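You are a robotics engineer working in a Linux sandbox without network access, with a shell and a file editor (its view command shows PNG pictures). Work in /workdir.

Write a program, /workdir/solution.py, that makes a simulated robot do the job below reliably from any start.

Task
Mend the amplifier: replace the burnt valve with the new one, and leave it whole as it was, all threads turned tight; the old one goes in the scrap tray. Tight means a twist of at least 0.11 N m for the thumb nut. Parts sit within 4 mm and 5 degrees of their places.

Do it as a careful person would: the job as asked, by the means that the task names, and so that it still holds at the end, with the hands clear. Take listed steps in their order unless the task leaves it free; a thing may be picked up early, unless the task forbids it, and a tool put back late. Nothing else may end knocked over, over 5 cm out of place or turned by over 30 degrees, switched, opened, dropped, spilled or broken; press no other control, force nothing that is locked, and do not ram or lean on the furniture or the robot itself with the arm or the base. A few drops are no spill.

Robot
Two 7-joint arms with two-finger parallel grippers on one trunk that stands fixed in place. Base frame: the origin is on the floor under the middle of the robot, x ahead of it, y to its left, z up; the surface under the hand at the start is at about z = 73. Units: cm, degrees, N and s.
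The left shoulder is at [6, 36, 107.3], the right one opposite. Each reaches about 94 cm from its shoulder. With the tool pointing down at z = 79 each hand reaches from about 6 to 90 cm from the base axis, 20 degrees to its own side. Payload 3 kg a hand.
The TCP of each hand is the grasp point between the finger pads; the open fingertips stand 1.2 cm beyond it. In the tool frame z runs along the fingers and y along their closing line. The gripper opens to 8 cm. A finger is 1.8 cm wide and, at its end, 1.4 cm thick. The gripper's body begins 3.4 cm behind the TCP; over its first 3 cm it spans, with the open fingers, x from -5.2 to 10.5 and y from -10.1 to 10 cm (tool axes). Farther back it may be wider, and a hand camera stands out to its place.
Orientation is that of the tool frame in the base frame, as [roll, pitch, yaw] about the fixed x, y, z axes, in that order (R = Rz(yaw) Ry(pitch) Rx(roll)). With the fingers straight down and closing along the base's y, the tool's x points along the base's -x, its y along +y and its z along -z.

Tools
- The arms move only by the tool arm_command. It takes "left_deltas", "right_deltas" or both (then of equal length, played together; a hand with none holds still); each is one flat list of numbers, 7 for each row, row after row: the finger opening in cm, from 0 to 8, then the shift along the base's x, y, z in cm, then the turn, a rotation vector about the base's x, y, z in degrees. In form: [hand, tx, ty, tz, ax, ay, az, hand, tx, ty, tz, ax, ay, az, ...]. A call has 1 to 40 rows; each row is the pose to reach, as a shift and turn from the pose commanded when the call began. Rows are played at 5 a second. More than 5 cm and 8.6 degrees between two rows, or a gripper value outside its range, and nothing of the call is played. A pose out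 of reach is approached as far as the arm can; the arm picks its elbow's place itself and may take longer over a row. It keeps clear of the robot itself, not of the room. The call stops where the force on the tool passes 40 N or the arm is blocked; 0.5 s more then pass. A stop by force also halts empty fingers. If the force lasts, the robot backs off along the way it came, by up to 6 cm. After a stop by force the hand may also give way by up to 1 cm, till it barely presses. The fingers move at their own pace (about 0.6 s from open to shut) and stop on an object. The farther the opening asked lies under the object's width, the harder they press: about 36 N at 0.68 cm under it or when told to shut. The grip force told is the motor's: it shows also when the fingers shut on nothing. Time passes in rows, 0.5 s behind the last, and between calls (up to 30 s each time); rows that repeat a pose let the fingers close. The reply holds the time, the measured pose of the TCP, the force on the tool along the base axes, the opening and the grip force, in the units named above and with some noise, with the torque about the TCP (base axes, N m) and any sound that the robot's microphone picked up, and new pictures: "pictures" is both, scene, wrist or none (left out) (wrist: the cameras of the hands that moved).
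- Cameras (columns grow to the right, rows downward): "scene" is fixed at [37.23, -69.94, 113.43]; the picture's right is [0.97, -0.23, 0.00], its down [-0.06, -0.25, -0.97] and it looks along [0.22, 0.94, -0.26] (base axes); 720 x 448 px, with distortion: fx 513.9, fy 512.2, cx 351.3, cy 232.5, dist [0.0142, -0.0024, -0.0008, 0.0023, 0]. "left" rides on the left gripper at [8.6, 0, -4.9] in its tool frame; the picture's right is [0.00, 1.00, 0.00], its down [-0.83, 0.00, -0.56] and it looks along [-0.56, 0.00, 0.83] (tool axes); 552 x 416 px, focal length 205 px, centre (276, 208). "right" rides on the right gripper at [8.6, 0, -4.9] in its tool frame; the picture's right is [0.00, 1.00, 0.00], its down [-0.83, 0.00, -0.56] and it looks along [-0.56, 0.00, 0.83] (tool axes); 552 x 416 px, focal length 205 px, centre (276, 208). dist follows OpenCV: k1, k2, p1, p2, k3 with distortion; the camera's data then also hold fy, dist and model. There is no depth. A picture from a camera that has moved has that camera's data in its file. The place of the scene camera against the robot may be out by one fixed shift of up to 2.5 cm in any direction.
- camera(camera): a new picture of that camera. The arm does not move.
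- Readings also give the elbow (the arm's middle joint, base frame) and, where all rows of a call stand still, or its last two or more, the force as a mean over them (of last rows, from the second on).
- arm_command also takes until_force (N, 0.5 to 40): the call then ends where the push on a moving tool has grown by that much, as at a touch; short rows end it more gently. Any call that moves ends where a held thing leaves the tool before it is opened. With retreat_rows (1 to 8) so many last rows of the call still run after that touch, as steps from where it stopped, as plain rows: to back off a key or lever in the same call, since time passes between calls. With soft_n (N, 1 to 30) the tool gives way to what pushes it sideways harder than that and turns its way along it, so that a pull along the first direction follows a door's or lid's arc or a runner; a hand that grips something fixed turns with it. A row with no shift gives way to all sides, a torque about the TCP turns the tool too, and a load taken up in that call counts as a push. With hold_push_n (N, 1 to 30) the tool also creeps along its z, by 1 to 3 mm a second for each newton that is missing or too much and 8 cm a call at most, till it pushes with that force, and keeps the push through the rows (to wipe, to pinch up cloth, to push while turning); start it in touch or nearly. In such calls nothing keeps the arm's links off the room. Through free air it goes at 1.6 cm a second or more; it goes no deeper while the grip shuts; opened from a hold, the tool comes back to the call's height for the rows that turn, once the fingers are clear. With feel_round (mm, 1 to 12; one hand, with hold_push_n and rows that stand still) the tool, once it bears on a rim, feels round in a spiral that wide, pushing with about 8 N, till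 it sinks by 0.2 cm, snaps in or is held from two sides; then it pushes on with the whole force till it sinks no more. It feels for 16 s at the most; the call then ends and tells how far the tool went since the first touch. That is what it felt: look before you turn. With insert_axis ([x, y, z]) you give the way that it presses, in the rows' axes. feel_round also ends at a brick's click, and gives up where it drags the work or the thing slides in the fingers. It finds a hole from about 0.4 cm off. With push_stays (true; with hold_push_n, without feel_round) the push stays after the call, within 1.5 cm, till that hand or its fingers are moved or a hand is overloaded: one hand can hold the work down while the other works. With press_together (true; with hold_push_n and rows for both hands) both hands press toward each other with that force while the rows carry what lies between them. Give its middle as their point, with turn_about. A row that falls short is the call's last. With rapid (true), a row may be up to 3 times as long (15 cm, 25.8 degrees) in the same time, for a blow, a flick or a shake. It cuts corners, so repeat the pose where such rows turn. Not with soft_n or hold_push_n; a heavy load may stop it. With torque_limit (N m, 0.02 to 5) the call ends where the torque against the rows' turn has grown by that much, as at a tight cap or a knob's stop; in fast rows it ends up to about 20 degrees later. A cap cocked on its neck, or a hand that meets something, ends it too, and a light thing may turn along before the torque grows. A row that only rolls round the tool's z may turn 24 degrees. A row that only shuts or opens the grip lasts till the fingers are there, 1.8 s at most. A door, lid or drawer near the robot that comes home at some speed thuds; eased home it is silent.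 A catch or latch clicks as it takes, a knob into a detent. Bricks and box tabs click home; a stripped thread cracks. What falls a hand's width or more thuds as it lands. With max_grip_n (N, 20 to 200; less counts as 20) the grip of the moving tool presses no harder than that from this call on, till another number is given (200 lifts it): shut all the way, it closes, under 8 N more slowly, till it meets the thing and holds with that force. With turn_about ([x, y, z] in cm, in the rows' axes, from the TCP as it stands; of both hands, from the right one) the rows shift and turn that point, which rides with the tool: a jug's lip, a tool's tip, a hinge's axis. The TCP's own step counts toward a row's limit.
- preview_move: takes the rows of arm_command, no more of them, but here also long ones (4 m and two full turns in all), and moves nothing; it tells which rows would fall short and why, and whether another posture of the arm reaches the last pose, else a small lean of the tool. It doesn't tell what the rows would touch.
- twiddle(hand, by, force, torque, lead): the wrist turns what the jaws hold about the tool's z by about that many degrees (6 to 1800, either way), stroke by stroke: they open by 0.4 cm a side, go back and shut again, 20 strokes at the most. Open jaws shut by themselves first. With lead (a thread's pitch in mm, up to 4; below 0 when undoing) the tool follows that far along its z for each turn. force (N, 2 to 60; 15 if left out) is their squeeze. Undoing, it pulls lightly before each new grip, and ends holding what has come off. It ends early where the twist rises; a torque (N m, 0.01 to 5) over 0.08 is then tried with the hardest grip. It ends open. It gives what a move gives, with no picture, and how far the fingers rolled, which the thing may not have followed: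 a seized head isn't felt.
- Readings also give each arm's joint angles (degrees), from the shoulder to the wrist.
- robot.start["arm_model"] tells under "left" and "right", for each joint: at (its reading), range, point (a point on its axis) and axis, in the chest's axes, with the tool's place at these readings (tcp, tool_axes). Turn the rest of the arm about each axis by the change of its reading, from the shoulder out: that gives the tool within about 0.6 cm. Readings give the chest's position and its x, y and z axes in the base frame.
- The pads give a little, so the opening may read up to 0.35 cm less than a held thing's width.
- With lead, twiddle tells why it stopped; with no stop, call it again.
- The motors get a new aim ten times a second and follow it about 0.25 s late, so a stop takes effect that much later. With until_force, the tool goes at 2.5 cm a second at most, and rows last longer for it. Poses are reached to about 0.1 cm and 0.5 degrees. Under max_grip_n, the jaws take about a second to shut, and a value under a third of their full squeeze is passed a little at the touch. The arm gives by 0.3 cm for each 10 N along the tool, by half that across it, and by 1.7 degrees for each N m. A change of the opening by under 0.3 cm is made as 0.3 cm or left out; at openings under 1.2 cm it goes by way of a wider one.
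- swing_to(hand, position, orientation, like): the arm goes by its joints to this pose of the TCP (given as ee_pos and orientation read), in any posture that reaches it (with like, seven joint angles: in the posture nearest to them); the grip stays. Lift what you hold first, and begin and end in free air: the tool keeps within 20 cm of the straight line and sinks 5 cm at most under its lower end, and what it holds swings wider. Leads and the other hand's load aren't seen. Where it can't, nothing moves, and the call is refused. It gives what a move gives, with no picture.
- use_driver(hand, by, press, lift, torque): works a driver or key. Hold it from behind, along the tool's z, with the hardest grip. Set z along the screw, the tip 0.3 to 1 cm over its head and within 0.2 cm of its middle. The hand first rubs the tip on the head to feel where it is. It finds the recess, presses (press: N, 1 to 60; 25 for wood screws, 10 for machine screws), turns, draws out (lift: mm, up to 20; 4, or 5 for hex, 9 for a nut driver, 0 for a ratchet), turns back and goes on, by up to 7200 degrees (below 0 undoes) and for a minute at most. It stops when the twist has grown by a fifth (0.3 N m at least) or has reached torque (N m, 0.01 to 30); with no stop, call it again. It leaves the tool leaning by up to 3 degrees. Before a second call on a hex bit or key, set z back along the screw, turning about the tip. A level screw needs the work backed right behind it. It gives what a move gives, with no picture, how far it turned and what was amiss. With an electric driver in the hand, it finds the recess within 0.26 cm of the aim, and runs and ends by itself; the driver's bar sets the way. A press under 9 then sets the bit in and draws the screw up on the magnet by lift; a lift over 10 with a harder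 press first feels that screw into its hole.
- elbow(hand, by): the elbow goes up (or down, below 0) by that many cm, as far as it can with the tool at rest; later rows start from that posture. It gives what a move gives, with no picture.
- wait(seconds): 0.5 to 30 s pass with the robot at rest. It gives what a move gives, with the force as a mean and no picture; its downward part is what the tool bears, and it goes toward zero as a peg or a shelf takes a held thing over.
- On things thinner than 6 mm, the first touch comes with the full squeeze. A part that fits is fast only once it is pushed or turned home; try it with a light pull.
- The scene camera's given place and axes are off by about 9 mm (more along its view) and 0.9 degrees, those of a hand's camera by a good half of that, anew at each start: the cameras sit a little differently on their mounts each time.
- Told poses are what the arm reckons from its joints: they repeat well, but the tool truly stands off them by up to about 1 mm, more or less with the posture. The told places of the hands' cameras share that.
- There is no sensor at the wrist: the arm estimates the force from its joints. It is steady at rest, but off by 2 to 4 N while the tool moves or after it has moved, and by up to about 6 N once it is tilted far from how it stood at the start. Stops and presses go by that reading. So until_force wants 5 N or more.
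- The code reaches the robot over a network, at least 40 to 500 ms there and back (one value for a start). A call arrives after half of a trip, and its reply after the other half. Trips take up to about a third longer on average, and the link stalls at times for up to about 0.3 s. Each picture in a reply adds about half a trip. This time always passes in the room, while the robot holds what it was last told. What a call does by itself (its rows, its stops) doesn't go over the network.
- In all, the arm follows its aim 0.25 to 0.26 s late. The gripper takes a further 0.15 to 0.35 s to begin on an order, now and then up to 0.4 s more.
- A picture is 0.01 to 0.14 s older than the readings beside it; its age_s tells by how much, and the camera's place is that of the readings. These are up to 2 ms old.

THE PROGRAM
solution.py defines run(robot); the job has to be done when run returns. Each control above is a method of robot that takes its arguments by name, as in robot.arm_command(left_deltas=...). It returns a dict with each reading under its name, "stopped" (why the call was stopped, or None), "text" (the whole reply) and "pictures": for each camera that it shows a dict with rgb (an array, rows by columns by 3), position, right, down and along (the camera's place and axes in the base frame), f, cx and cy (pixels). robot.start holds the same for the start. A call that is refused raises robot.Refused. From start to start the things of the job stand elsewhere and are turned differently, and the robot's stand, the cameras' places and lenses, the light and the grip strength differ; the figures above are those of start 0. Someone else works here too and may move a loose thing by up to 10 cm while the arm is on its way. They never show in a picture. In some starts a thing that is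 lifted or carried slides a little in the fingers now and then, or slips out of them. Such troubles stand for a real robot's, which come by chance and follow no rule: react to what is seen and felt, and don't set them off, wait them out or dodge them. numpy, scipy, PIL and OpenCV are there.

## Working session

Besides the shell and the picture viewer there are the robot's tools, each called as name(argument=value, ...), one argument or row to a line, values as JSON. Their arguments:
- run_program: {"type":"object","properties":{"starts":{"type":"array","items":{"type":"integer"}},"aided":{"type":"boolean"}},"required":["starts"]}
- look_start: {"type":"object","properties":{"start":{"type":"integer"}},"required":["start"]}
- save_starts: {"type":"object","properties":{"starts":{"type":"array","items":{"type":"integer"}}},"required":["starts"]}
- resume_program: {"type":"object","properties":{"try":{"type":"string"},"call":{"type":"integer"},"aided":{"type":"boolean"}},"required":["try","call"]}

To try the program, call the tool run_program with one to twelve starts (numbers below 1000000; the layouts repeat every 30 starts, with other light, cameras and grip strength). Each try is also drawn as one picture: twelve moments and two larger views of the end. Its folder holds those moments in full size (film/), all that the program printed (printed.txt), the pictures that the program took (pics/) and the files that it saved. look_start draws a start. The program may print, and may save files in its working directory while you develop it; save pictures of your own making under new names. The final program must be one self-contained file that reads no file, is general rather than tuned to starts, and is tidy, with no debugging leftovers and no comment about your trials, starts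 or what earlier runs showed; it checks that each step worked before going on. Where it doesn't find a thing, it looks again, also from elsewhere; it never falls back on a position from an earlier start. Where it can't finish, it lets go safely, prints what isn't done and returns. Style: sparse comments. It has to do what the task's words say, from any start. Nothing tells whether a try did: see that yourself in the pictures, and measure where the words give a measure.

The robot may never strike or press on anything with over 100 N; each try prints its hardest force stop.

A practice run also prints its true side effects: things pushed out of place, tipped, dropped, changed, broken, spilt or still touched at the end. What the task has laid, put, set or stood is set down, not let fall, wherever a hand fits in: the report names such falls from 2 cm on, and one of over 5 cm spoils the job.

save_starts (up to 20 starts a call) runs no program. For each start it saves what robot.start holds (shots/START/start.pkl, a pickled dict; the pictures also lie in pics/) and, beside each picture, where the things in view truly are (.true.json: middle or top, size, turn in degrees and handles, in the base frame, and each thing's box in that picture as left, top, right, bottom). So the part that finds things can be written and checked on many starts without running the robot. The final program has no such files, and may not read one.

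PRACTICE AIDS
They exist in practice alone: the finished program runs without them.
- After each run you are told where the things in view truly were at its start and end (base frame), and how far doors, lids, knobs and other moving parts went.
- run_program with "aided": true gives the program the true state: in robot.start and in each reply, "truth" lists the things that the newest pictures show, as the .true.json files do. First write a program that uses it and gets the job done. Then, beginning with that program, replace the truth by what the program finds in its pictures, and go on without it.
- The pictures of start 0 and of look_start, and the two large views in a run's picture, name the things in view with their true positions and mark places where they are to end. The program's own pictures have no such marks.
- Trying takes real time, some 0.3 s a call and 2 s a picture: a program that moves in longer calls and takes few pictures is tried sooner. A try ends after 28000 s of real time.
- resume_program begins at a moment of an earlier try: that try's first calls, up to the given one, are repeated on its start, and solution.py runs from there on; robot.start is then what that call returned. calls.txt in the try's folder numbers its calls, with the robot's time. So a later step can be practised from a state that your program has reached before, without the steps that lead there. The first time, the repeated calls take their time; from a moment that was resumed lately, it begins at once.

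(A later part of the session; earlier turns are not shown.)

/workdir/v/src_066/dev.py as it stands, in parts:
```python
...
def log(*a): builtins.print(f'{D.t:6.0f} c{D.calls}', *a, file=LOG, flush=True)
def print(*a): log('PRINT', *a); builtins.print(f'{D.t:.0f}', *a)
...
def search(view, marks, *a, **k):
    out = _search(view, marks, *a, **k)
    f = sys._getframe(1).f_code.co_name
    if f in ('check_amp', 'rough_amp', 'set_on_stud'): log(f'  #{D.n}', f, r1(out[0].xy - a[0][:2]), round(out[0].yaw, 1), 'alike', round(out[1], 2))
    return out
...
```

run_program(
  starts=[1035,1039,1041,1045,1032,153,159,83,145,164],
  aided=true,
)

```text
start 1035: the program ran to its end; ended at 1649 s after 777 calls; force stops 0; side effects: none; picture: runs/069_start1035/film.png
truly, at the start (base frame, cm): valve cage middle [58.6, 9.0, 85.5], turned -90.0 degrees; valve middle [58.6, 10.2, 83.3], turned -90.0 degrees; valve middle [45.5, -0.7, 74.6], turned 11.0 degrees; thumb nut middle [55.8, 17.8, 89.5], turned -90.0 degrees; thumb nut middle [61.4, 17.8, 89.5], turned -90.0 degrees; thumb nut middle [55.8, 0.2, 89.5], turned -90.0 degrees; thumb nut middle [61.4, 0.2, 89.5], turned -90.0 degrees; burnt valve middle [58.6, 4.4, 83.3], turned -90.0 degrees; scrap top [68.3, -14.0, 73.4], turned -90.0 degrees; covered pickup middle [56.8, -27.3, 74.2], turned -94.0 degrees; open-coil pickup middle [56.8, -34.5, 74.2], turned -87.0 degrees; tailpiece middle [71.3, -28.0, 73.7], turned -93.0 degrees; guitar bridge middle [70.8, -34.5, 73.6], turned -86.0 degrees; scrap tray middle [68.3, -14.0, 74.6], turned -90.0 degrees; valve holder middle [55.3, -12.5, 73.9], turned -90.0 degrees
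truly, at the end (base frame, cm): valve cage middle [58.6, 9.0, 85.5], turned -90.0 degrees; valve middle [58.6, 10.2, 83.3], turned -90.0 degrees; valve middle [58.6, 4.4, 83.3], turned 178.0 degrees; thumb nut middle [55.7, 17.8, 89.6], turned 54.0 degrees; thumb nut middle [61.3, 17.8, 89.6], turned -62.0 degrees; thumb nut middle [55.8, 0.2, 89.6], turned -72.0 degrees; thumb nut middle [61.4, 0.2, 89.6], turned -62.0 degrees; burnt valve middle [68.4, -13.9, 75.0], turned 0.0 degrees; scrap top [68.4, -14.0, 73.4], turned -90.0 degrees; saddle box middle [52.1, 55.0, 73.8], turned -94.0 degrees; open-coil pickup middle [56.8, -34.5, 74.2], turned -87.0 degrees; jack box middle [59.7, 54.8, 73.9], turned -87.0 degrees; pick tin middle [52.3, 64.5, 73.8], turned -85.0 degrees; covered pickup middle [56.8, -27.3, 74.2], turned -94.0 degrees; guitar body middle [65.7, -63.0, 77.0], turned -90.0 degrees; pin box middle [59.9, 64.2, 73.8], turned -96.0 degrees
truly, parts that move: brown parts box right side turns from 90 (shut) to 0 (open) degrees: 0 at the start, 0 to 0 on the way, 0 at the end; brown parts box right back ear turns from 90 (shut) to 0 (open) degrees: 0 at the start, 0 to 0 on the way, 0 at the end; brown parts box right front ear turns from 90 (shut) to 0 (open) degrees: -0 at the start, -0 to -0 on the way, -0 at the end
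798 Setback: the thumb nut is no longer where it was seen
840 Setback: the thumb nut slipped out of the fingers
1638 degrees past the seat, at least [35, 38, 34, 35]
1648 The amplifier is mended.

start 1039: the program ran to its end; ended at 1584 s after 741 calls; force stops 0; side effects: none; picture: runs/069_start1039/film.png
truly, at the start (base frame, cm): valve cage middle [58.6, -1.0, 85.5], turned -90.0 degrees; valve middle [58.6, 0.2, 83.3], turned -90.0 degrees; valve middle [66.2, -23.6, 74.5], turned 61.0 degrees; thumb nut middle [55.8, 7.8, 89.5], turned -90.0 degrees; thumb nut middle [61.4, 7.8, 89.5], turned -90.0 degrees; thumb nut middle [55.8, -9.8, 89.5], turned -90.0 degrees; thumb nut middle [61.4, -9.8, 89.5], turned -90.0 degrees; burnt valve middle [58.6, -5.6, 83.3], turned -90.0 degrees; scrap top [46.2, -11.8, 73.4], turned 89.0 degrees; valve amp middle [61.2, -1.0, 81.4], turned -90.0 degrees; valve holder middle [61.1, -27.3, 73.9], turned -109.0 degrees; covered pickup middle [56.8, -37.3, 74.2], turned -94.0 degrees; scrap tray middle [46.2, -11.8, 74.6], turned 89.0 degrees; saddle box middle [52.1, 45.0, 73.8], turned -94.0 degrees
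truly, at the end (base frame, cm): valve cage middle [58.6, -1.0, 85.5], turned -90.0 degrees; valve middle [58.6, 0.2, 83.3], turned -90.0 degrees; valve middle [58.5, -5.6, 83.3], turned 152.0 degrees; thumb nut middle [55.8, 7.8, 89.6], turned -59.0 degrees; thumb nut middle [61.4, 7.8, 89.6], turned -63.0 degrees; thumb nut middle [55.7, -9.8, 89.6], turned -56.0 degrees; thumb nut middle [61.3, -9.8, 89.6], turned 31.0 degrees; burnt valve middle [46.8, -11.8, 74.9], turned -4.0 degrees; scrap top [46.0, -11.8, 73.4], turned 87.0 degrees; saddle box middle [52.1, 45.0, 73.8], turned -94.0 degrees; open-coil pickup middle [56.8, -44.5, 74.2], turned -87.0 degrees; pick tin middle [52.3, 54.5, 73.8], turned -85.0 degrees; covered pickup middle [56.8, -37.3, 74.2], turned -94.0 degrees; jack box middle [59.7, 44.8, 73.9], turned -87.0 degrees; pin box middle [59.9, 54.2, 73.8], turned -96.0 degrees; brown parts box right side middle [44.9, 63.9, 73.1], turned to 0.0 degrees (shut 90.0, open 0.0)
truly, parts that move: brown parts box right side turns from 90 (shut) to 0 (open) degrees: 0 at the start, 0 to 0 on the way, 0 at the end; brown parts box right back ear turns from 90 (shut) to 0 (open) degrees: 0 at the start, 0 to 0 on the way, 0 at the end; brown parts box right front ear turns from 90 (shut) to 0 (open) degrees: -0 at the start, -0 to -0 on the way, -0 at the end
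1296 Setback: the thumb nut slipped out of the fingers
1575 degrees past the seat, at least [42, 34, 34, 42]
1584 The amplifier is mended.

start 1041: the program ran to its end; ended at 1744 s after 777 calls; force stops 0; side effects: none; picture: runs/069_start1041/film.png
truly, at the start (base frame, cm): valve cage middle [63.6, 9.0, 85.5], turned -90.0 degrees; valve middle [63.6, 10.2, 83.3], turned -90.0 degrees; valve middle [53.8, -20.4, 74.6], turned 176.0 degrees; thumb nut middle [60.8, 17.8, 89.5], turned -90.0 degrees; thumb nut middle [66.4, 17.8, 89.5], turned -90.0 degrees; thumb nut middle [60.8, 0.2, 89.5], turned -90.0 degrees; thumb nut middle [66.4, 0.2, 89.5], turned -90.0 degrees; burnt valve middle [63.6, 4.4, 83.3], turned -90.0 degrees; scrap top [73.3, -14.0, 73.4], turned -90.0 degrees; covered pickup middle [61.8, -27.3, 74.2], turned -94.0 degrees; valve holder middle [60.3, -12.5, 73.9], turned -90.0 degrees; valve amp middle [66.1, 9.0, 81.4], turned -90.0 degrees; scrap tray middle [73.3, -14.0, 74.6], turned -90.0 degrees; open-coil pickup middle [61.8, -34.5, 74.2], turned -87.0 degrees; tailpiece middle [76.3, -28.0, 73.7], turned -93.0 degrees
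truly, at the end (base frame, cm): valve cage middle [63.5, 9.0, 85.5], turned -90.0 degrees; valve middle [63.5, 10.2, 83.3], turned -90.0 degrees; valve middle [63.5, 4.4, 83.3], turned 180.0 degrees; thumb nut middle [60.7, 17.8, 89.6], turned -62.0 degrees; thumb nut middle [66.3, 17.8, 89.5], turned -25.0 degrees; thumb nut middle [60.7, 0.2, 89.6], turned -71.0 degrees; thumb nut middle [66.3, 0.2, 89.5], turned -85.0 degrees; burnt valve middle [72.8, -13.9, 74.9], turned 1.0 degrees; scrap top [73.2, -14.0, 73.4], turned -90.0 degrees; saddle box middle [57.1, 55.0, 73.8], turned -94.0 degrees; open-coil pickup middle [61.8, -34.5, 74.2], turned -87.0 degrees; jack box middle [64.7, 54.8, 73.9], turned -87.0 degrees; pick tin middle [57.3, 64.5, 73.8], turned -85.0 degrees; covered pickup middle [61.8, -27.3, 74.2], turned -94.0 degrees; pin box middle [64.9, 64.2, 73.8], turned -96.0 degrees; guitar body middle [70.7, -63.0, 77.0], turned -90.0 degrees
truly, parts that move: brown parts box right front ear turns from 90 (shut) to 0 (open) degrees: -0 at the start, -0 to -0 on the way, -0 at the end; brown parts box right back ear turns from 90 (shut) to 0 (open) degrees: 0 at the start, 0 to 0 on the way, 0 at the end; brown parts box right lid wing turns from 90 (shut) to 0 (open) degrees: 0 at the start, 0 to 0 on the way, 0 at the end; brown parts box right side turns from 90 (shut) to 0 (open) degrees: 0 at the start, 0 to 0 on the way, 0 at the end
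1002 Setback: the thumb nut slipped out of the fingers
1097 Setback: the thumb nut slipped out of the fingers
1733 degrees past the seat, at least [36, 38, 34, 41]
1744 The amplifier is mended.

start 1045: the program ran to its end; ended at 1658 s after 772 calls; force stops 0; side effects: none; picture: runs/069_start1045/film.png
truly, at the start (base frame, cm): valve cage middle [58.6, 4.0, 85.5], turned -90.0 degrees; valve middle [58.6, 5.2, 83.3], turned -90.0 degrees; valve middle [60.1, -12.7, 74.5], turned -153.0 degrees; thumb nut middle [55.8, 12.8, 89.5], turned -90.0 degrees; thumb nut middle [61.4, 12.8, 89.5], turned -90.0 degrees; thumb nut middle [55.8, -4.8, 89.5], turned -90.0 degrees; thumb nut middle [61.4, -4.8, 89.5], turned -90.0 degrees; burnt valve middle [58.6, -0.6, 83.3], turned -90.0 degrees; scrap top [68.3, -19.0, 73.4], turned -90.0 degrees; valve amp middle [61.1, 4.0, 81.4], turned -90.0 degrees; saddle box middle [52.1, 50.0, 73.8], turned -94.0 degrees; jack box middle [59.7, 49.8, 73.9], turned -87.0 degrees
truly, at the end (base frame, cm): valve cage middle [58.7, 4.0, 85.5], turned -90.0 degrees; valve middle [58.6, 5.2, 83.3], turned -90.0 degrees; valve middle [58.6, -0.6, 83.3], turned 175.0 degrees; thumb nut middle [55.8, 12.8, 89.5], turned -69.0 degrees; thumb nut middle [61.4, 12.8, 89.6], turned 60.0 degrees; thumb nut middle [61.4, -4.8, 89.6], turned -58.0 degrees; burnt valve middle [69.3, -18.7, 75.0], turned 3.0 degrees; scrap top [69.0, -18.8, 73.4], turned -86.0 degrees; saddle box middle [52.1, 50.0, 73.8], turned -94.0 degrees; open-coil pickup middle [56.8, -39.5, 74.2], turned -87.0 degrees; jack box middle [59.7, 49.8, 73.9], turned -87.0 degrees; covered pickup middle [56.8, -32.3, 74.2], turned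 -94.0 degrees; pin box middle [59.9, 59.2, 73.8], turned -96.0 degrees; brown parts box right side middle [44.9, 68.9, 73.1], turned to 0.0 degrees (shut 90.0, open 0.0); brown parts box right front ear middle [35.4, 68.9, 73.1], turned to -0.0 degrees (shut 90.0, open 0.0); guitar body middle [65.7, -68.0, 77.0], turned -90.0 degrees
truly, parts that move: brown parts box right side turns from 90 (shut) to 0 (open) degrees: 0 at the start, 0 to 0 on the way, 0 at the end; brown parts box right back ear turns from 90 (shut) to 0 (open) degrees: 0 at the start, 0 to 0 on the way, 0 at the end; brown parts box right front ear turns from 90 (shut) to 0 (open) degrees: -0 at the start, -0 to -0 on the way, -0 at the end
677 Setback: the new valve lay where no hand could grasp it
1044 Setback: the thumb nut slipped out of the fingers
1648 degrees past the seat, at least [42, 43, 34, 35]
1658 The amplifier is mended.

start 1032: the program ran to its end; ended at 1844 s after 861 calls; force stops 2, the hardest at 40 N; side effects: none; picture: runs/069_start1032/film.png
truly, at the start (base frame, cm): valve cage middle [58.6, 9.0, 85.5], turned -90.0 degrees; valve middle [58.6, 10.2, 83.3], turned -90.0 degrees; valve middle [42.4, 9.7, 74.5], turned -147.0 degrees; thumb nut middle [55.8, 17.8, 89.5], turned -90.0 degrees; thumb nut middle [61.4, 17.8, 89.5], turned -90.0 degrees; thumb nut middle [55.8, 0.2, 89.5], turned -90.0 degrees; thumb nut middle [61.4, 0.2, 89.5], turned -90.0 degrees; burnt valve middle [58.6, 4.4, 83.3], turned -90.0 degrees; scrap top [68.3, -14.0, 73.4], turned -90.0 degrees; valve amp middle [61.2, 9.0, 81.4], turned -90.0 degrees; valve holder middle [55.3, -12.5, 73.9], turned -90.0 degrees
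truly, at the end (base frame, cm): valve cage middle [58.7, 8.9, 85.5], turned -90.0 degrees; valve middle [58.6, 10.2, 83.3], turned -90.0 degrees; valve middle [58.6, 4.4, 83.3], turned -172.0 degrees; thumb nut middle [55.8, 17.8, 89.6], turned -65.0 degrees; thumb nut middle [61.4, 17.8, 89.6], turned -63.0 degrees; thumb nut middle [55.8, 0.2, 89.5], turned -81.0 degrees; thumb nut middle [61.4, 0.2, 89.5], turned -85.0 degrees; burnt valve middle [68.5, -13.8, 74.9], turned 0.0 degrees; scrap top [68.3, -14.0, 73.4], turned -90.0 degrees; saddle box middle [52.1, 55.0, 73.8], turned -94.0 degrees; open-coil pickup middle [56.8, -34.5, 74.2], turned -87.0 degrees; jack box middle [59.7, 54.8, 73.9], turned -87.0 degrees; pick tin middle [52.3, 64.5, 73.8], turned -85.0 degrees; covered pickup middle [56.8, -27.3, 74.2], turned -94.0 degrees; guitar body middle [65.7, -63.0, 77.0], turned -90.0 degrees; pin box middle [59.9, 64.2, 73.8], turned -96.0 degrees
truly, parts that move: brown parts box right side turns from 90 (shut) to 0 (open) degrees: 0 at the start, 0 to 0 on the way, 0 at the end; brown parts box right back ear turns from 90 (shut) to 0 (open) degrees: 0 at the start, 0 to 0 on the way, 0 at the end; brown parts box right front ear turns from 90 (shut) to 0 (open) degrees: -0 at the start, -0 to -0 on the way, -0 at the end
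880 Setback: the valve damper did not find its seat
1020 Setback: the valve damper did not find its seat
1834 degrees past the seat, at least [53, 54, 49, 39]
1844 The amplifier is mended.

start 153: the program ran to its end; ended at 1431 s after 689 calls; force stops 0; side effects: none; picture: runs/069_start153/film.png
truly, at the start (base frame, cm): valve cage middle [58.6, 9.0, 85.5], turned -90.0 degrees; valve middle [58.6, 10.2, 83.3], turned -90.0 degrees; valve middle [38.2, -0.2, 74.5], turned 176.0 degrees; thumb nut middle [55.8, 17.8, 89.5], turned -90.0 degrees; thumb nut middle [61.4, 17.8, 89.5], turned -90.0 degrees; thumb nut middle [55.8, 0.2, 89.5], turned -90.0 degrees; thumb nut middle [61.4, 0.2, 89.5], turned -90.0 degrees; burnt valve middle [58.6, 4.4, 83.3], turned -90.0 degrees; scrap top [68.3, -14.0, 73.4], turned -90.0 degrees; valve amp middle [61.1, 9.0, 81.4], turned -90.0 degrees; covered pickup middle [56.8, -27.3, 74.2], turned -94.0 degrees; valve holder middle [55.3, -12.5, 73.9], turned -90.0 degrees
truly, at the end (base frame, cm): valve cage middle [58.6, 9.0, 85.5], turned -90.0 degrees; valve middle [58.6, 10.2, 83.3], turned -90.0 degrees; valve middle [58.6, 4.4, 83.3], turned 171.0 degrees; thumb nut middle [55.8, 17.8, 89.6], turned -60.0 degrees; thumb nut middle [61.4, 17.8, 89.6], turned -61.0 degrees; thumb nut middle [55.8, 0.2, 89.6], turned -49.0 degrees; thumb nut middle [61.4, 0.2, 89.6], turned -62.0 degrees; burnt valve middle [68.4, -14.1, 75.0], turned 1.0 degrees; scrap top [68.3, -14.0, 73.4], turned -90.0 degrees; saddle box middle [52.1, 55.0, 73.8], turned -94.0 degrees; open-coil pickup middle [56.8, -34.5, 74.2], turned -87.0 degrees; jack box middle [59.7, 54.8, 73.9], turned -87.0 degrees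; pick tin middle [52.3, 64.5, 73.8], turned -85.0 degrees; covered pickup middle [56.8, -27.3, 74.2], turned -94.0 degrees; guitar body middle [65.7, -63.0, 77.0], turned -90.0 degrees; pin box middle [59.9, 64.2, 73.8], turned -96.0 degrees
truly, parts that move: brown parts box right side turns from 90 (shut) to 0 (open) degrees: 0 at the start, 0 to 0 on the way, 0 at the end; brown parts box right back ear turns from 90 (shut) to 0 (open) degrees: 0 at the start, 0 to 0 on the way, 0 at the end; brown parts box right front ear turns from 90 (shut) to 0 (open) degrees: -0 at the start, -0 to -0 on the way, -0 at the end
555 Setback: the fingers did not get hold of the burnt valve
1421 degrees past the seat, at least [34, 40, 36, 38]
1431 The amplifier is mended.

start 159: the program ran to its end; ended at 1815 s after 820 calls; force stops 2, the hardest at 40 N; side effects: none; picture: runs/069_start159/film.png
truly, at the start (base frame, cm): valve cage middle [58.6, 4.0, 85.5], turned -90.0 degrees; valve middle [58.6, 5.2, 83.3], turned -90.0 degrees; valve middle [43.1, -15.4, 74.6], turned 127.0 degrees; thumb nut middle [55.8, 12.8, 89.5], turned -90.0 degrees; thumb nut middle [61.4, 12.8, 89.5], turned -90.0 degrees; thumb nut middle [55.8, -4.8, 89.5], turned -90.0 degrees; thumb nut middle [61.4, -4.8, 89.5], turned -90.0 degrees; burnt valve middle [58.6, -0.6, 83.3], turned -90.0 degrees; scrap top [68.3, -19.0, 73.4], turned -90.0 degrees; valve holder middle [55.3, -17.5, 73.9], turned -90.0 degrees; covered pickup middle [56.8, -32.3, 74.2], turned -94.0 degrees; scrap tray middle [68.3, -19.0, 74.6], turned -90.0 degrees; open-coil pickup middle [56.8, -39.5, 74.2], turned -87.0 degrees; tailpiece middle [71.3, -33.0, 73.7], turned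 -93.0 degrees
truly, at the end (base frame, cm): valve cage middle [58.6, 4.0, 85.5], turned -90.0 degrees; valve middle [58.5, 5.2, 83.3], turned -90.0 degrees; valve middle [58.6, -0.6, 83.3], turned 123.0 degrees; thumb nut middle [55.7, 12.8, 89.6], turned -61.0 degrees; thumb nut middle [61.3, 12.8, 89.6], turned -138.0 degrees; thumb nut middle [55.8, -4.8, 89.6], turned -55.0 degrees; thumb nut middle [61.4, -4.8, 89.6], turned -50.0 degrees; burnt valve middle [68.1, -18.9, 74.9], turned 0.0 degrees; scrap top [68.3, -19.0, 73.4], turned -90.0 degrees; saddle box middle [52.1, 50.0, 73.8], turned -94.0 degrees; open-coil pickup middle [56.8, -39.5, 74.2], turned -87.0 degrees; jack box middle [59.7, 49.8, 73.9], turned -87.0 degrees; pick tin middle [52.3, 59.5, 73.8], turned -85.0 degrees; covered pickup middle [56.8, -32.3, 74.2], turned -94.0 degrees; pin box middle [59.9, 59.2, 73.8], turned -96.0 degrees; brown parts box right side middle [44.9, 68.9, 73.1], turned to 0.0 degrees (shut 90.0, open 0.0)
truly, parts that move: brown parts box right side turns from 90 (shut) to 0 (open) degrees: 0 at the start, 0 to 0 on the way, 0 at the end; brown parts box right back ear turns from 90 (shut) to 0 (open) degrees: 0 at the start, 0 to 0 on the way, 0 at the end; brown parts box right front ear turns from 90 (shut) to 0 (open) degrees: -0 at the start, -0 to -0 on the way, -0 at the end
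660 Setback: the new valve is no longer where it was seen
1042 Setback: the thumb nut slipped out of the fingers
1084 Setback: the left hand did not get where it was sent
1127 Setback: the left hand did not get where it was sent
1805 degrees past the seat, at least [35, 36, 38, 38]
1814 The amplifier is mended.

start 83: the program ran to its end; ended at 1548 s after 725 calls; force stops 0; side effects: none; picture: runs/069_start83/film.png
truly, at the start (base frame, cm): valve cage middle [63.6, -1.0, 85.5], turned -90.0 degrees; valve middle [63.6, 0.2, 83.3], turned -90.0 degrees; valve middle [51.2, 9.5, 74.6], turned 114.0 degrees; thumb nut middle [60.8, 7.8, 89.5], turned -90.0 degrees; thumb nut middle [66.4, 7.8, 89.5], turned -90.0 degrees; thumb nut middle [60.8, -9.8, 89.5], turned -90.0 degrees; thumb nut middle [66.4, -9.8, 89.5], turned -90.0 degrees; burnt valve middle [63.6, -5.6, 83.3], turned -90.0 degrees; scrap top [73.3, -24.0, 73.4], turned -90.0 degrees; valve amp middle [66.2, -1.0, 81.4], turned -90.0 degrees; leaflet middle [90.1, 3.8, 86.3], turned -86.0 degrees; valve holder middle [60.3, -22.5, 73.9], turned -90.0 degrees
truly, at the end (base frame, cm): valve cage middle [63.7, -1.0, 85.5], turned -90.0 degrees; valve middle [63.6, 0.2, 83.3], turned -90.0 degrees; valve middle [63.6, -5.6, 83.3], turned -171.0 degrees; thumb nut middle [60.8, 7.8, 89.5], turned -71.0 degrees; thumb nut middle [66.4, 7.8, 89.5], turned -69.0 degrees; thumb nut middle [60.8, -9.8, 89.6], turned -60.0 degrees; thumb nut middle [66.4, -9.8, 89.6], turned -64.0 degrees; burnt valve middle [74.1, -24.1, 74.9], turned 1.0 degrees; scrap top [73.7, -24.0, 73.4], turned -88.0 degrees; saddle box middle [57.1, 45.0, 73.8], turned -94.0 degrees; pick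 tin middle [57.3, 54.5, 73.8], turned -85.0 degrees; open-coil pickup middle [61.8, -44.5, 74.2], turned -87.0 degrees; covered pickup middle [61.8, -37.3, 74.2], turned -94.0 degrees; jack box middle [64.7, 44.8, 73.9], turned -87.0 degrees; brown parts box right side middle [49.9, 63.9, 73.1], turned to 0.0 degrees (shut 90.0, open 0.0); pin box middle [64.9, 54.2, 73.8], turned -96.0 degrees
truly, parts that move: brown parts box right side turns from 90 (shut) to 0 (open) degrees: 0 at the start, 0 to 0 on the way, 0 at the end; brown parts box right back ear turns from 90 (shut) to 0 (open) degrees: 0 at the start, 0 to 0 on the way, 0 at the end
1274 Setback: what looked like a thumb nut is not one, or has moved
1539 degrees past the seat, at least [39, 37, 31, 31]
1548 The amplifier is mended.

start 145: the program ran to its end; ended at 1788 s after 725 calls; force stops 0; side effects: none; picture: runs/069_start145/film.png
truly, at the start (base frame, cm): valve cage middle [58.6, 4.0, 85.5], turned -90.0 degrees; valve middle [58.6, 5.2, 83.3], turned -90.0 degrees; valve middle [60.1, -12.7, 74.5], turned -153.0 degrees; thumb nut middle [55.8, 12.8, 89.5], turned -90.0 degrees; thumb nut middle [61.4, 12.8, 89.5], turned -90.0 degrees; thumb nut middle [55.8, -4.8, 89.5], turned -90.0 degrees; thumb nut middle [61.4, -4.8, 89.5], turned -90.0 degrees; burnt valve middle [58.6, -0.6, 83.3], turned -90.0 degrees; scrap top [68.3, -19.0, 73.4], turned -90.0 degrees; valve amp middle [61.1, 4.0, 81.4], turned -90.0 degrees; valve holder middle [55.3, -17.5, 73.9], turned -90.0 degrees
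truly, at the end (base frame, cm): valve cage middle [58.5, 4.0, 85.5], turned -90.0 degrees; valve middle [58.5, 5.2, 83.3], turned -90.0 degrees; valve middle [58.6, -0.6, 83.3], turned 171.0 degrees; thumb nut middle [55.7, 12.8, 89.5], turned -70.0 degrees; thumb nut middle [61.3, 12.8, 89.6], turned -146.0 degrees; thumb nut middle [55.8, -4.8, 89.6], turned -63.0 degrees; thumb nut middle [61.4, -4.8, 89.6], turned -58.0 degrees; burnt valve middle [69.2, -18.8, 75.0], turned 3.0 degrees; scrap top [68.9, -18.9, 73.4], turned -86.0 degrees; saddle box middle [52.1, 50.0, 73.8], turned -94.0 degrees; open-coil pickup middle [56.8, -39.5, 74.2], turned -87.0 degrees; jack box middle [59.7, 49.8, 73.9], turned -87.0 degrees; pick tin middle [52.3, 59.5, 73.8], turned -85.0 degrees; covered pickup middle [56.8, -32.3, 74.2], turned -94.0 degrees; pin box middle [59.9, 59.2, 73.8], turned -96.0 degrees; brown parts box right back ear middle [54.2, 68.9, 73.1], turned to 0.0 degrees (shut 90.0, open 0.0)
truly, parts that move: brown parts box right side turns from 90 (shut) to 0 (open) degrees: 0 at the start, 0 to 0 on the way, 0 at the end; brown parts box right back ear turns from 90 (shut) to 0 (open) degrees: 0 at the start, 0 to 0 on the way, 0 at the end
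376 Setback: the thumb nut slipped out of the fingers
738 Setback: the new valve lay where no hand could grasp it
1777 degrees past the seat, at least [42, 40, 31, 33]
1788 The amplifier is mended.

start 164: the program ran to its end; ended at 1447 s after 693 calls; force stops 0; side effects: none; picture: runs/069_start164/film.png
truly, at the start (base frame, cm): valve cage middle [58.6, 9.0, 85.5], turned -90.0 degrees; valve middle [36.4, -14.4, 74.5], turned 141.0 degrees; thumb nut middle [55.8, 17.8, 89.5], turned -90.0 degrees; thumb nut middle [61.4, 17.8, 89.5], turned -90.0 degrees; thumb nut middle [55.8, 0.2, 89.5], turned -90.0 degrees; thumb nut middle [61.4, 0.2, 89.5], turned -90.0 degrees; burnt valve middle [58.6, 4.4, 83.3], turned -90.0 degrees; scrap top [68.3, -14.0, 73.4], turned -90.0 degrees; valve holder middle [55.3, -12.5, 73.9], turned -90.0 degrees; scrap tray middle [68.3, -14.0, 74.6], turned -90.0 degrees; covered pickup middle [56.8, -27.3, 74.2], turned -94.0 degrees; valve amp middle [61.1, 9.0, 81.4], turned -90.0 degrees; open-coil pickup middle [56.8, -34.5, 74.2], turned -87.0 degrees; tailpiece middle [71.3, -28.0, 73.7], turned -93.0 degrees; guitar bridge middle [70.8, -34.5, 73.6], turned -86.0 degrees
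truly, at the end (base frame, cm): valve cage middle [58.6, 9.0, 85.5], turned -90.0 degrees; valve middle [58.6, 4.4, 83.3], turned -171.0 degrees; thumb nut middle [55.8, 17.8, 89.5], turned -65.0 degrees; thumb nut middle [61.4, 17.8, 89.6], turned -62.0 degrees; burnt valve middle [68.8, -13.7, 74.9], turned 0.0 degrees; scrap top [68.4, -14.0, 73.4], turned -90.0 degrees; saddle box middle [52.1, 55.0, 73.8], turned -94.0 degrees; open-coil pickup middle [56.8, -34.5, 74.2], turned -87.0 degrees; jack box middle [59.7, 54.8, 73.9], turned -87.0 degrees; pick tin middle [52.3, 64.5, 73.8], turned -85.0 degrees; covered pickup middle [56.8, -27.3, 74.2], turned -94.0 degrees; guitar body middle [65.7, -63.0, 77.0], turned -90.0 degrees; pin box middle [59.9, 64.2, 73.8], turned -96.0 degrees; guitar bridge middle [70.8, -34.5, 73.6], turned -86.0 degrees; brown parts box right side middle [44.9, 73.9, 73.1], turned to 0.0 degrees (shut 90.0, open 0.0)
truly, parts that move: brown parts box right side turns from 90 (shut) to 0 (open) degrees: 0 at the start, 0 to 0 on the way, 0 at the end; brown parts box right back ear turns from 90 (shut) to 0 (open) degrees: 0 at the start, 0 to 0 on the way, 0 at the end; brown parts box right lid wing turns from 90 (shut) to 0 (open) degrees: 0 at the start, 0 to 0 on the way, 0 at the end; brown parts box right front ear turns from 90 (shut) to 0 (open) degrees: -0 at the start, -0 to -0 on the way, -0 at the end
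1438 degrees past the seat, at least [45, 39, 38, 42]
1447 The amplifier is mended.
```

```bash
cd /workdir; awk '$1>=780 && $1<=1130' runs/069_start1032/log.txt | cut -c1-190
```

```text
   782 c331   grip left valve damper 3.94 44.0 [43.09, 48.61, 74.4] handy
   791 c335   #50 hold  pose [0.0, 0.0, -0.1] 0.0 now ([0.0, 0.01, -0.08], 0.2) | true [0.09, 0.08, 0.67] tilt 0
   798 c339    stop left [58.65, 7.29, 88.28] touch
   802 c342    stop left [58.69, 7.27, 88.26] touch
   805 c345    stop left [58.69, 7.32, 88.63] touch
   809 c348    stop left [58.43, 7.4, 88.76] touch
   813 c351    stop left [58.61, 7.13, 88.27] touch
   816 c354    stop left [58.92, 7.29, 89.03] touch
   820 c357    stop left [59.15, 7.64, 89.24] touch
   824 c360    stop left [58.71, 7.79, 89.26] touch
   827 c363    stop left [58.28, 7.52, 88.94] touch
   831 c366    stop left [58.03, 7.4, 89.22] touch
   835 c369    stop left [58.45, 7.09, 88.72] touch
   836 c370    resid left [-0.26, -0.18, -0.02] [0.0, 0.0, 0.0] [58.0, 7.0, 89.0] q [-1.1, 25.5, 31.4, 116.2, -19.2, 43.3, -48.2]
   837 c371    resid left [-0.24, -0.2, 0.02] [-0.0, -0.1, -0.0] [59.0, 7.0, 89.0] q [-0.7, 26.0, 31.3, 115.5, -19.4, 43.6, -47.9]
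   838 c372    stop left [58.42, 6.61, 89.28] touch
   842 c375    stop left [58.87, 6.94, 88.96] touch
   856 c381    POSTURE right True [45.0, 0.0, 98.0] [17.7, 11.4, 5.9, 142.7, 111.1, 78.7, -155.9]
   858 c382   grip right valve damper 4.0 44.2 [45.01, 0.02, 97.6] ([4.0, 0.0, 0.8], 'z', [0.01, 1.0, -0.0], 'turn', 90)
   871 c389   grip left valve damper 3.94 44.0 [45.04, 3.95, 98.28] handy
   880 c392   turned over [0.6, -18.2, 11.7, 153.3, 4.1, 44.5, -81.0]
   880 c392 PRINT Setback: the valve damper did not find its seat
   900 c398    stop left [43.08, 48.56, 74.24] touch
   909 c403   #51 check_amp [-0.02, -0.02] -0.2 alike 0.74
   912 c405   #52 find left DAMPER [43.1, 48.46, 74.5] yaw -0.9 share 1.00 | err [0.1, -0.04] z 73.7 yaw -1.0 tilt 180
   916 c409   #53 again DAMPER [43.1, 48.51, 74.5] yaw -0.8 share 1.00 | err [0.1, 0.01] z 73.7 yaw -1.0 tilt 180
   918 c411   #54 again DAMPER [43.11, 48.5, 74.5] yaw -0.9 share 1.00 | err [0.11, -0.0] z 73.7 yaw -1.0 tilt 180
   922 c413   grip left valve damper 3.94 43.9 [43.09, 48.51, 74.38] handy
   931 c417   #55 hold SLID pose [-0.02, 0.01, 0.1] 0.1 now ([-0.02, 0.01, 0.1], 0.1) | true [0.03, 0.04, 0.83] tilt 180
   938 c421    stop left [58.64, 7.23, 89.25] touch
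   941 c424    stop left [58.85, 7.37, 89.26] touch
   945 c427    stop left [58.64, 7.47, 89.24] touch
   949 c430    stop left [58.36, 7.37, 89.23] touch
   952 c433    stop left [58.54, 7.0, 89.25] touch
   956 c436    stop left [59.11, 7.34, 89.25] the force on the tool passed its limit at 40 N (the readings are from 
   960 c439    stop left [59.01, 7.57, 89.22] touch
   963 c442    stop left [58.59, 7.86, 89.25] touch
   967 c445    stop left [58.22, 7.69, 89.24] the force on the tool passed its limit at 40 N (the readings are from 
   971 c448    stop left [58.16, 7.26, 89.26] touch
   974 c451    stop left [58.29, 6.98, 89.22] touch
   978 c454    stop left [58.6, 6.8, 89.24] touch
   982 c457    stop left [58.97, 6.89, 89.24] touch
   996 c463    POSTURE right True [45.0, -0.0, 98.0] [18.7, 11.8, 4.6, 142.5, 110.8, 79.4, -156.6]
   997 c464   grip right valve damper 4.0 43.5 [44.96, 0.01, 97.56] ([4.0, 0.0, 0.8], 'z', [-0.0, 1.0, 0.0], 'turn', 90)
  1011 c471   grip left valve damper 3.92 44.1 [45.0, 4.06, 98.43] handy
  1020 c474   turned over [1.3, -18.0, 10.6, 153.3, 5.0, 44.5, -82.4]
  1020 c474 PRINT Setback: the valve damper did not find its seat
  1040 c480    stop left [43.12, 48.47, 74.69] touch
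  1049 c485   #56 check_amp [-0.02, 0.0] -0.2 alike 0.73
  1052 c486    POSTURE left True [48.0, 48.0, 97.0] [-55.7, -12.9, 39.7, 146.4, 11.7, 44.1, -25.3]
  1052 c487   #57 find left DAMPER [43.07, 48.43, 74.5] yaw -1.1 share 1.00 | err [0.07, -0.07] z 73.7 yaw -1.0 tilt 0
  1056 c490    POSTURE left True [43.0, 48.0, 96.0] [-54.7, -21.2, 38.0, 154.9, 18.8, 43.8, -33.5]
  1058 c492   #58 again DAMPER [43.05, 48.46, 74.5] yaw -1.2 share 1.00 | err [0.05, -0.04] z 73.7 yaw -1.0 tilt 0
  1060 c494   #59 again DAMPER [43.03, 48.48, 74.5] yaw -1.2 share 1.00 | err [0.03, -0.02] z 73.7 yaw -1.0 tilt 0
  1066 c497   grip left valve damper 3.94 43.3 [43.07, 48.43, 74.41] handy
  1070 c499    POSTURE left True [43.0, 48.0, 92.0] [-62.0, -16.5, 46.5, 156.4, 20.2, 36.8, -34.2]
  1074 c501   #60 hold  pose [0.0, 0.0, -0.1] 0.0 now ([0.01, 0.01, -0.06], 0.3) | true [0.06, 0.02, 0.66] tilt 0
  1080 c504    stop left [58.6, 7.31, 87.95] touch
  1083 c507   #61 again DAMPER [58.6, 7.35, 88.0] yaw -90.0 share 0.98 | err [0.0, -0.05] z 87.3 yaw -90.0 tilt 0
  1083 c507 STEP 11 valve cage
  1088 c510   #62 check_amp [-0.02, -0.02] -0.0 alike 0.71
  1088 c510   #62 again DAMPER [58.65, 7.38, 88.0] yaw -90.0 share 0.99 | err [0.05, -0.02] z 87.3 yaw -90.0 tilt 0
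  1091 c512   #63 find left CAGE [59.19, 38.07, 82.7] yaw -44.9 share 0.99 | err [-0.01, 0.07] z 79.3 yaw -45.0 tilt 0
  1095 c516   #64 again CAGE [59.18, 38.05, 82.7] yaw -45.0 share 0.99 | err [-0.02, 0.05] z 79.3 yaw -45.0 tilt 0
  1097 c518   #65 again CAGE [59.14, 38.0, 82.7] yaw -45.0 share 0.93 | err [-0.06, -0.0] z 79.3 yaw -45.0 tilt 0
  1102 c520   grip left valve cage 0.92 44.0 [59.14, 38.02, 85.17] handy
  1109 c524   #66 hold  pose [0.0, 0.0, 2.5] 0.0 now ([-0.05, -0.0, 2.5], -0.0) | true [-0.01, 0.04, 5.81] tilt 0
  1119 c527    stop left [58.6, 8.97, 91.38] touch
  1122 c530   #67 again CAGE [58.63, 8.95, 88.9] yaw -89.7 share 0.94 | err [0.03, -0.05] z 85.5 yaw -90.0 tilt 0
  1122 c530 STEP 12 thumb nut
  1126 c532   #68 check_amp [0.08, 0.0] -0.0 alike 0.74
  1128 c534   #69 find left ANY_NUT [46.64, 25.3, 73.8] yaw 0.0 share 1.00 | err [0.14, -0.1] z 73.6 yaw -81.0 tilt 0
```

```bash
cd /workdir && awk '$1>=1030 && $1<=1200' runs/069_start159/log.txt | cut -c1-200; python3 - <<'EOF'
import glob,re
for f in sorted(glob.glob('runs/069_*/log.txt')):
    seqs=[];cur=[]
    for l in open(f):
        m=re.search(r'firm (True|False) after (-?\d+) gap ([\d.]+) grip ([\d.]+)',l)
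        if m: cur.append(('' if m[1]=='True' else 'x')+m[2]); g=m[4]
        elif cur and ('STEP' in l or 'NUTS' in l or 'PRINT' in l): seqs.append(' '.join(cur)); cur=[]
    if seqs: print(f[5:-8], g, ' | '.join(seqs))
EOF
```

```text
  1034 c440   grip left thumb nut 1.86 32.4 [47.6, 26.38, 74.44] handy
  1042 c445    ['heard: thud']
  1042 c445    stop left [61.26, 18.36, 92.94] the held thing left the tool; the commanded pose is now the measured o
  1042 c445 PRINT Setback: the thumb nut slipped out of the fingers
  1052 c451   #70 check_amp [-0.04, 0.0] 0.5 alike 0.78
  1057 c455   #72 find left ANY_NUT [68.04, 18.06, 73.8] yaw 0.0 share 1.00 | err [0.04, -0.14] z 74.0 yaw -116.0 tilt 90
  1069 c462   #74 inspect 3 ? [68.19, 18.11, 73.98] yaw -17.5 share 0.65 | err [0.19, -0.09] z 74.0 yaw -116.0 tilt 90
  1084 c465    stop left [67.63, 19.16, 79.85] the force on the tool passed its limit at 40 N (the readings are from 
  1084 c465 PRINT Setback: the left hand did not get where it was sent
  1097 c471   #75 check_amp [0.0, 0.0] 0.3 alike 0.77
  1100 c473   #76 find left ANY_NUT [68.1, 18.12, 73.8] yaw 0.0 share 1.00 | err [0.1, -0.08] z 74.0 yaw -116.0 tilt 90
  1112 c480   #78 inspect 3 ? [68.25, 18.12, 73.98] yaw 343.0 share 0.65 | err [0.25, -0.08] z 74.0 yaw -116.0 tilt 90
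  1127 c483    stop left [67.88, 19.14, 79.76] the force on the tool passed its limit at 40 N (the readings are from 
  1127 c483 PRINT Setback: the left hand did not get where it was sent
  1140 c489   #79 check_amp [0.0, 0.08] 0.5 alike 0.77
  1142 c491   #80 find left ANY_NUT [68.05, 18.07, 73.8] yaw 0.0 share 1.00 | err [0.05, -0.13] z 74.0 yaw -116.0 tilt 90
  1155 c498   #82 inspect 3 ? [68.2, 18.12, 73.98] yaw -21.0 share 0.67 | err [0.2, -0.08] z 74.0 yaw -116.0 tilt 90
  1165 c509   #83 berth [47.6, 33.9] -45.0
  1174 c512   #84 again ? [68.2, 18.12, 73.98] yaw -21.0 share 0.67 | err [0.2, -0.08] z 74.0 yaw -116.0 tilt 90
  1176 c514   #85 again ? [68.2, 18.12, 73.98] yaw -21.0 share 0.67 | err [0.2, -0.08] z 74.0 yaw -116.0 tilt 90
  1181 c516   grip left thumb nut 1.29 31.9 [68.15, 18.38, 74.6] ([-0.1, 0.2, 1.6], 'z', [0.12, -0.73, -0.67], 'turn', 0)
  1195 c521    stop left [47.63, 34.23, 74.61] touch
069_start1032 43.8 29 2 | 2 11 | 7 9 | 2 1
069_start1035 27.0 30 x70 2 x74 1 7 | 12 x85 10 x224 48 11 | x174 x101 6 6 | 14 28
069_start1039 40.1 34 1 | 8 2 | 5 4 | 28 1
069_start1041 29.1 4 8 | 2 x224 36 x224 3 5 | 25 x224 25 9 | 35 37
069_start1045 28.2 5 6 | x141 32 x224 2 1 | 10 25 | 8 9
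069_start145 24.2 x224 8 9 | 26 x224 20 22 | 16 13 | 6 7
069_start153 43.5 2 3 | 9 11 | 8 7 | 13 21
069_start159 25.3 x224 2 40 | 13 8 | 14 14 | 7 5
069_start164 24.8 12 16 | 16 14 | 36 37 | 29 27
069_start83 23.2 x223 12 3 | 37 2 | 4 6 | 5 x52 4 8
```

```bash
cd /workdir && cat src/room.py | head -120; cat data.py; cat t54.py | head -40
```

```text
# Room for the hand

HAND = np.vstack([slab((-3.1, 3.1), (-10.2, 10.2), -3.4), slab((-3.1, 3.1), (-10.2, 10.2), -9.0),
                  slab((-5.2, -3.1), (-2, 2), -4.5), slab((3.1, 11), (-1.6, 1.6), -4.2),
                  *(slab((-5.5, 5.5), (-5.5, 5.5), z)[::3] for z in (-12, -18, -24))])


def hand(opening):
    finger = np.vstack([slab((-0.9, 0.9), (opening / 2, opening / 2 + thick), z)
                        for z, thick in ((1.2, 1.4), (0.2, 1.45), (-0.8, 1.5), (-1.8, 2.0), (-2.8, 2.5))])
    return np.vstack([HAND, finger, finger * [1, -1, 1]])


def clearance(obstacles, points):
    if points[:, 2].min() < BENCH:
        return -1.0
    return min((obstacle.distance(points).min() for obstacle in obstacles), default=np.inf)


def crowding(obstacles, points, shift):
    """How much the points rub against obstacles when they are shifted."""
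    swept = around(np.outer(np.linspace(0.2, 1, 5), shift), points)
    return 40 * sum((0.5 - obstacle.distance(swept)).clip(0).mean() for obstacle in obstacles)


class Block:
    """An upright box that stands on the bench."""

    def __init__(self, place, xs, ys, top):
        self.place, self.top = place, top
        self.mid, self.half = np.mean([xs, ys], 1), np.ptp([xs, ys], axis=1) / 2

    def distance(self, points):
        p = self.place.local(points)
        out = np.column_stack([np.abs(p[:, :2] - self.mid) - self.half, p[:, 2] - self.top])
        return norm(np.maximum(out, 0), axis=1) + np.minimum(out.max(1), 0)


class Clutter:
    """All that no view shows as bare bench: surely in the way up to LOW, and perhaps up to TOP."""
    CELL, CELLS, LOW, TOP, MARGIN = 0.15, 400, BENCH + 1.9, BENCH + 3.3, 0.0

    def __init__(self, views, but=None, where=None):
        span = self.CELL * (np.arange(self.CELLS) - self.CELLS / 2)
        cells = level(np.mean([view.origin for view in views], 0), BENCH) + grid(span, span, [0])
        free = np.any([view.shows("bench", cells) > 0.5 for view in views], 0)
        if but is not None:
            free |= np.all([view.covers(but, cells) for view in views], 0)
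        if where:
            free |= ~where(cells)
        free = cv2.morphologyEx(np.uint8(free).reshape(self.CELLS, -1), cv2.MORPH_CLOSE, np.ones((3, 3), np.uint8))
        self.corner = cells[0, :2]
        outside, inside = (cv2.distanceTransform(mask, cv2.DIST_L2, 5) for mask in (free, 1 - free))
        self.room = (outside - 0.5 * inside) * self.CELL

    def distance(self, points):
        i, j = np.clip(((points[:, :2] - self.corner) / self.CELL).round().astype(int), 0, self.CELLS - 1).T
        gap = np.hypot(self.room[i, j].clip(0), (points[:, 2] - self.TOP).clip(0))
        return np.where(points[:, 2] > self.LOW, gap.clip(0.2), self.room[i, j] - self.MARGIN)


class TallClutter(Clutter):
    LOW, TOP, MARGIN = 95.0, 95.0, 0.6
import json,glob,numpy as np,cv2,os
def load(run):
    metas=[json.loads(l) for l in open(f'{run}/meta.jsonl')]
    files=[f for f in sorted(glob.glob(f'{run}/pics/*.png'),key=lambda f:int(os.path.basename(f).split('_')[0])) if not os.path.basename(f).startswith('000') and 'scene' not in f]
    for m,f in zip(metas,files):
        assert m['side'] in f,(m,f)
        m['file']=f; m['run']=run
    return metas
def pic(m):
    P=json.load(open(m['file'].replace('.png','.json'))); P['rgb']=cv2.imread(m['file'])[...,::-1].copy(); return P
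def show(run,ns,out='v/a.png',cols=3,scale=1.0):
    from mont import mont
    M={m['n']:m for m in load(run)}
    mont([M[n]['file'] for n in ns],out,cols,scale,[f"{n} {M[n]['tag']}" for n in ns])
if __name__=='__main__':
    import sys
    show('runs/'+sys.argv[1],[int(x) for x in sys.argv[4:]],cols=int(sys.argv[2]),scale=float(sys.argv[3]))
from ev import *
class Stop(Exception): pass
def mkjob(m,berth):
    J=Job.__new__(Job); arms={}
    for side in ('left','right'):
        A=Arm.__new__(Arm); A.side=side; A.sign=1 if side=='left' else -1; A.shoulder=np.array([6,36*A.sign]); A.amp=Place(m['amp'],m['amp'][2]); A.load=None; arms[side]=A
    A=arms[m['side']]; J.left,J.right=arms['left'],arms['right']
    J.nuts=[Part('n',ANY_NUT,NUT_BODY,A,(x,y,0,PLATE)) for x,y,_ in sorted(STUDS,key=lambda s:-s[1])]; J.cage=Part('c',CAGE,CAGE_BODY,A,(0,0,-90,79.2)); J.tray=None
    J.damper=Part("valve damper", DAMPER, DAMPER_BODY, J.left, (0, -1.7, -90, 86.5), (-14, 32),(0, -90), sure=0.7, tumbled=TumbledDamper)
    for p in J.nuts+[J.cage]: p.fitted=False
    J.cage.berth=berth; J.use=lambda a:a; A.reaches=lambda *a:True; A.travel=lambda *a:None
    def touch(z): raise Stop
    A.touch=touch
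    return J,A
def replay(run,n,c,berth):
    M={m['n']:m for m in load('runs/'+run)}; J,A=mkjob(M[n],berth); V=[view_of(M[k]) for k in (n-2,n-1,n)]
    seen=J.damper.spot_anyhow(V,np.array(c,float),24); print(run,n,seen.pos.round(2),round(seen.share,2),seen.pose[:3,2].round(2),seen.look is DAMPER)
    try:
        s,g=J.plan_grasp(J.damper,A,V,seen); P=s.hand_pose(g); print('   grasp',g.cost,g.width,P[:3,3].round(2),'z',P[:3,2].round(2),'x',P[:3,0].round(2),round(clearance(J.in_the_way(A,V,J.damper,seen),carry(P,hand(g.opening))),2))
        L=Load(J.damper,s.look,g)
        for yaw in (0,-90,90,180):
            pos,rot=L.hand_for(L.laid_at(Place([47,35],yaw))); print('      ',yaw,pos.round(1),rot[:,2].round(2),rot[:,0].round(2),round(A.strain(pos,rot),2),round(carry(frame(pos,rot),HAND)[:,2].min(),2))
    except Stop as e:
        import traceback; f=[f for f,_ in traceback.walk_tb(e.__traceback__) if f.f_code.co_name=='drag_clear'][0].f_locals
        print('   drag',f['top'].round(2),f['pos'].round(2),'x',f['rot'][:,0].round(2),f['shift'].round(1),[round(clearance([o],carry(frame(f['pos'],f['rot']),hand(0))),2) for o in f['obstacles']])
    except Setback as e: print('   ',e)
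if __name__=='__main__':
    replay('054_start59',142,(52,38,74),Place([62.6,43],-90))
    replay('054_start57',35,(56,9,74),Place([57.6,28],-90))
    replay('054_start83',109,(47,32,74),Place([62.6,28],-90))
    replay('054_start134',38,(52,26,74),Place([57.6,38],-90))
    replay('054_start59',100,(52,49,74),Place([62.6,43],-90))
```

```bash
cd /workdir && ls runs/069_start159/film; python3 data.py 069_start159 3 1 72 73 74 2>&1 | tail -2; sed -n 460,468p runs/069_start159/calls.txt
```

```text
00_0s.png
01_51s.png
02_106s.png
03_165s.png
04_271s.png
05_433s.png
06_665s.png
07_818s.png
08_1010s.png
09_1247s.png
10_1537s.png
11_1815s.png
460 1067.6 s arm_command
461 1069.4 s arm_command
462 1069.6 s camera
463 1079.3 s arm_command
464 1082.3 s arm_command
465 1084.2 s arm_command
466 1087.9 s wait
467 1089.5 s arm_command
468 1091.6 s arm_command
```

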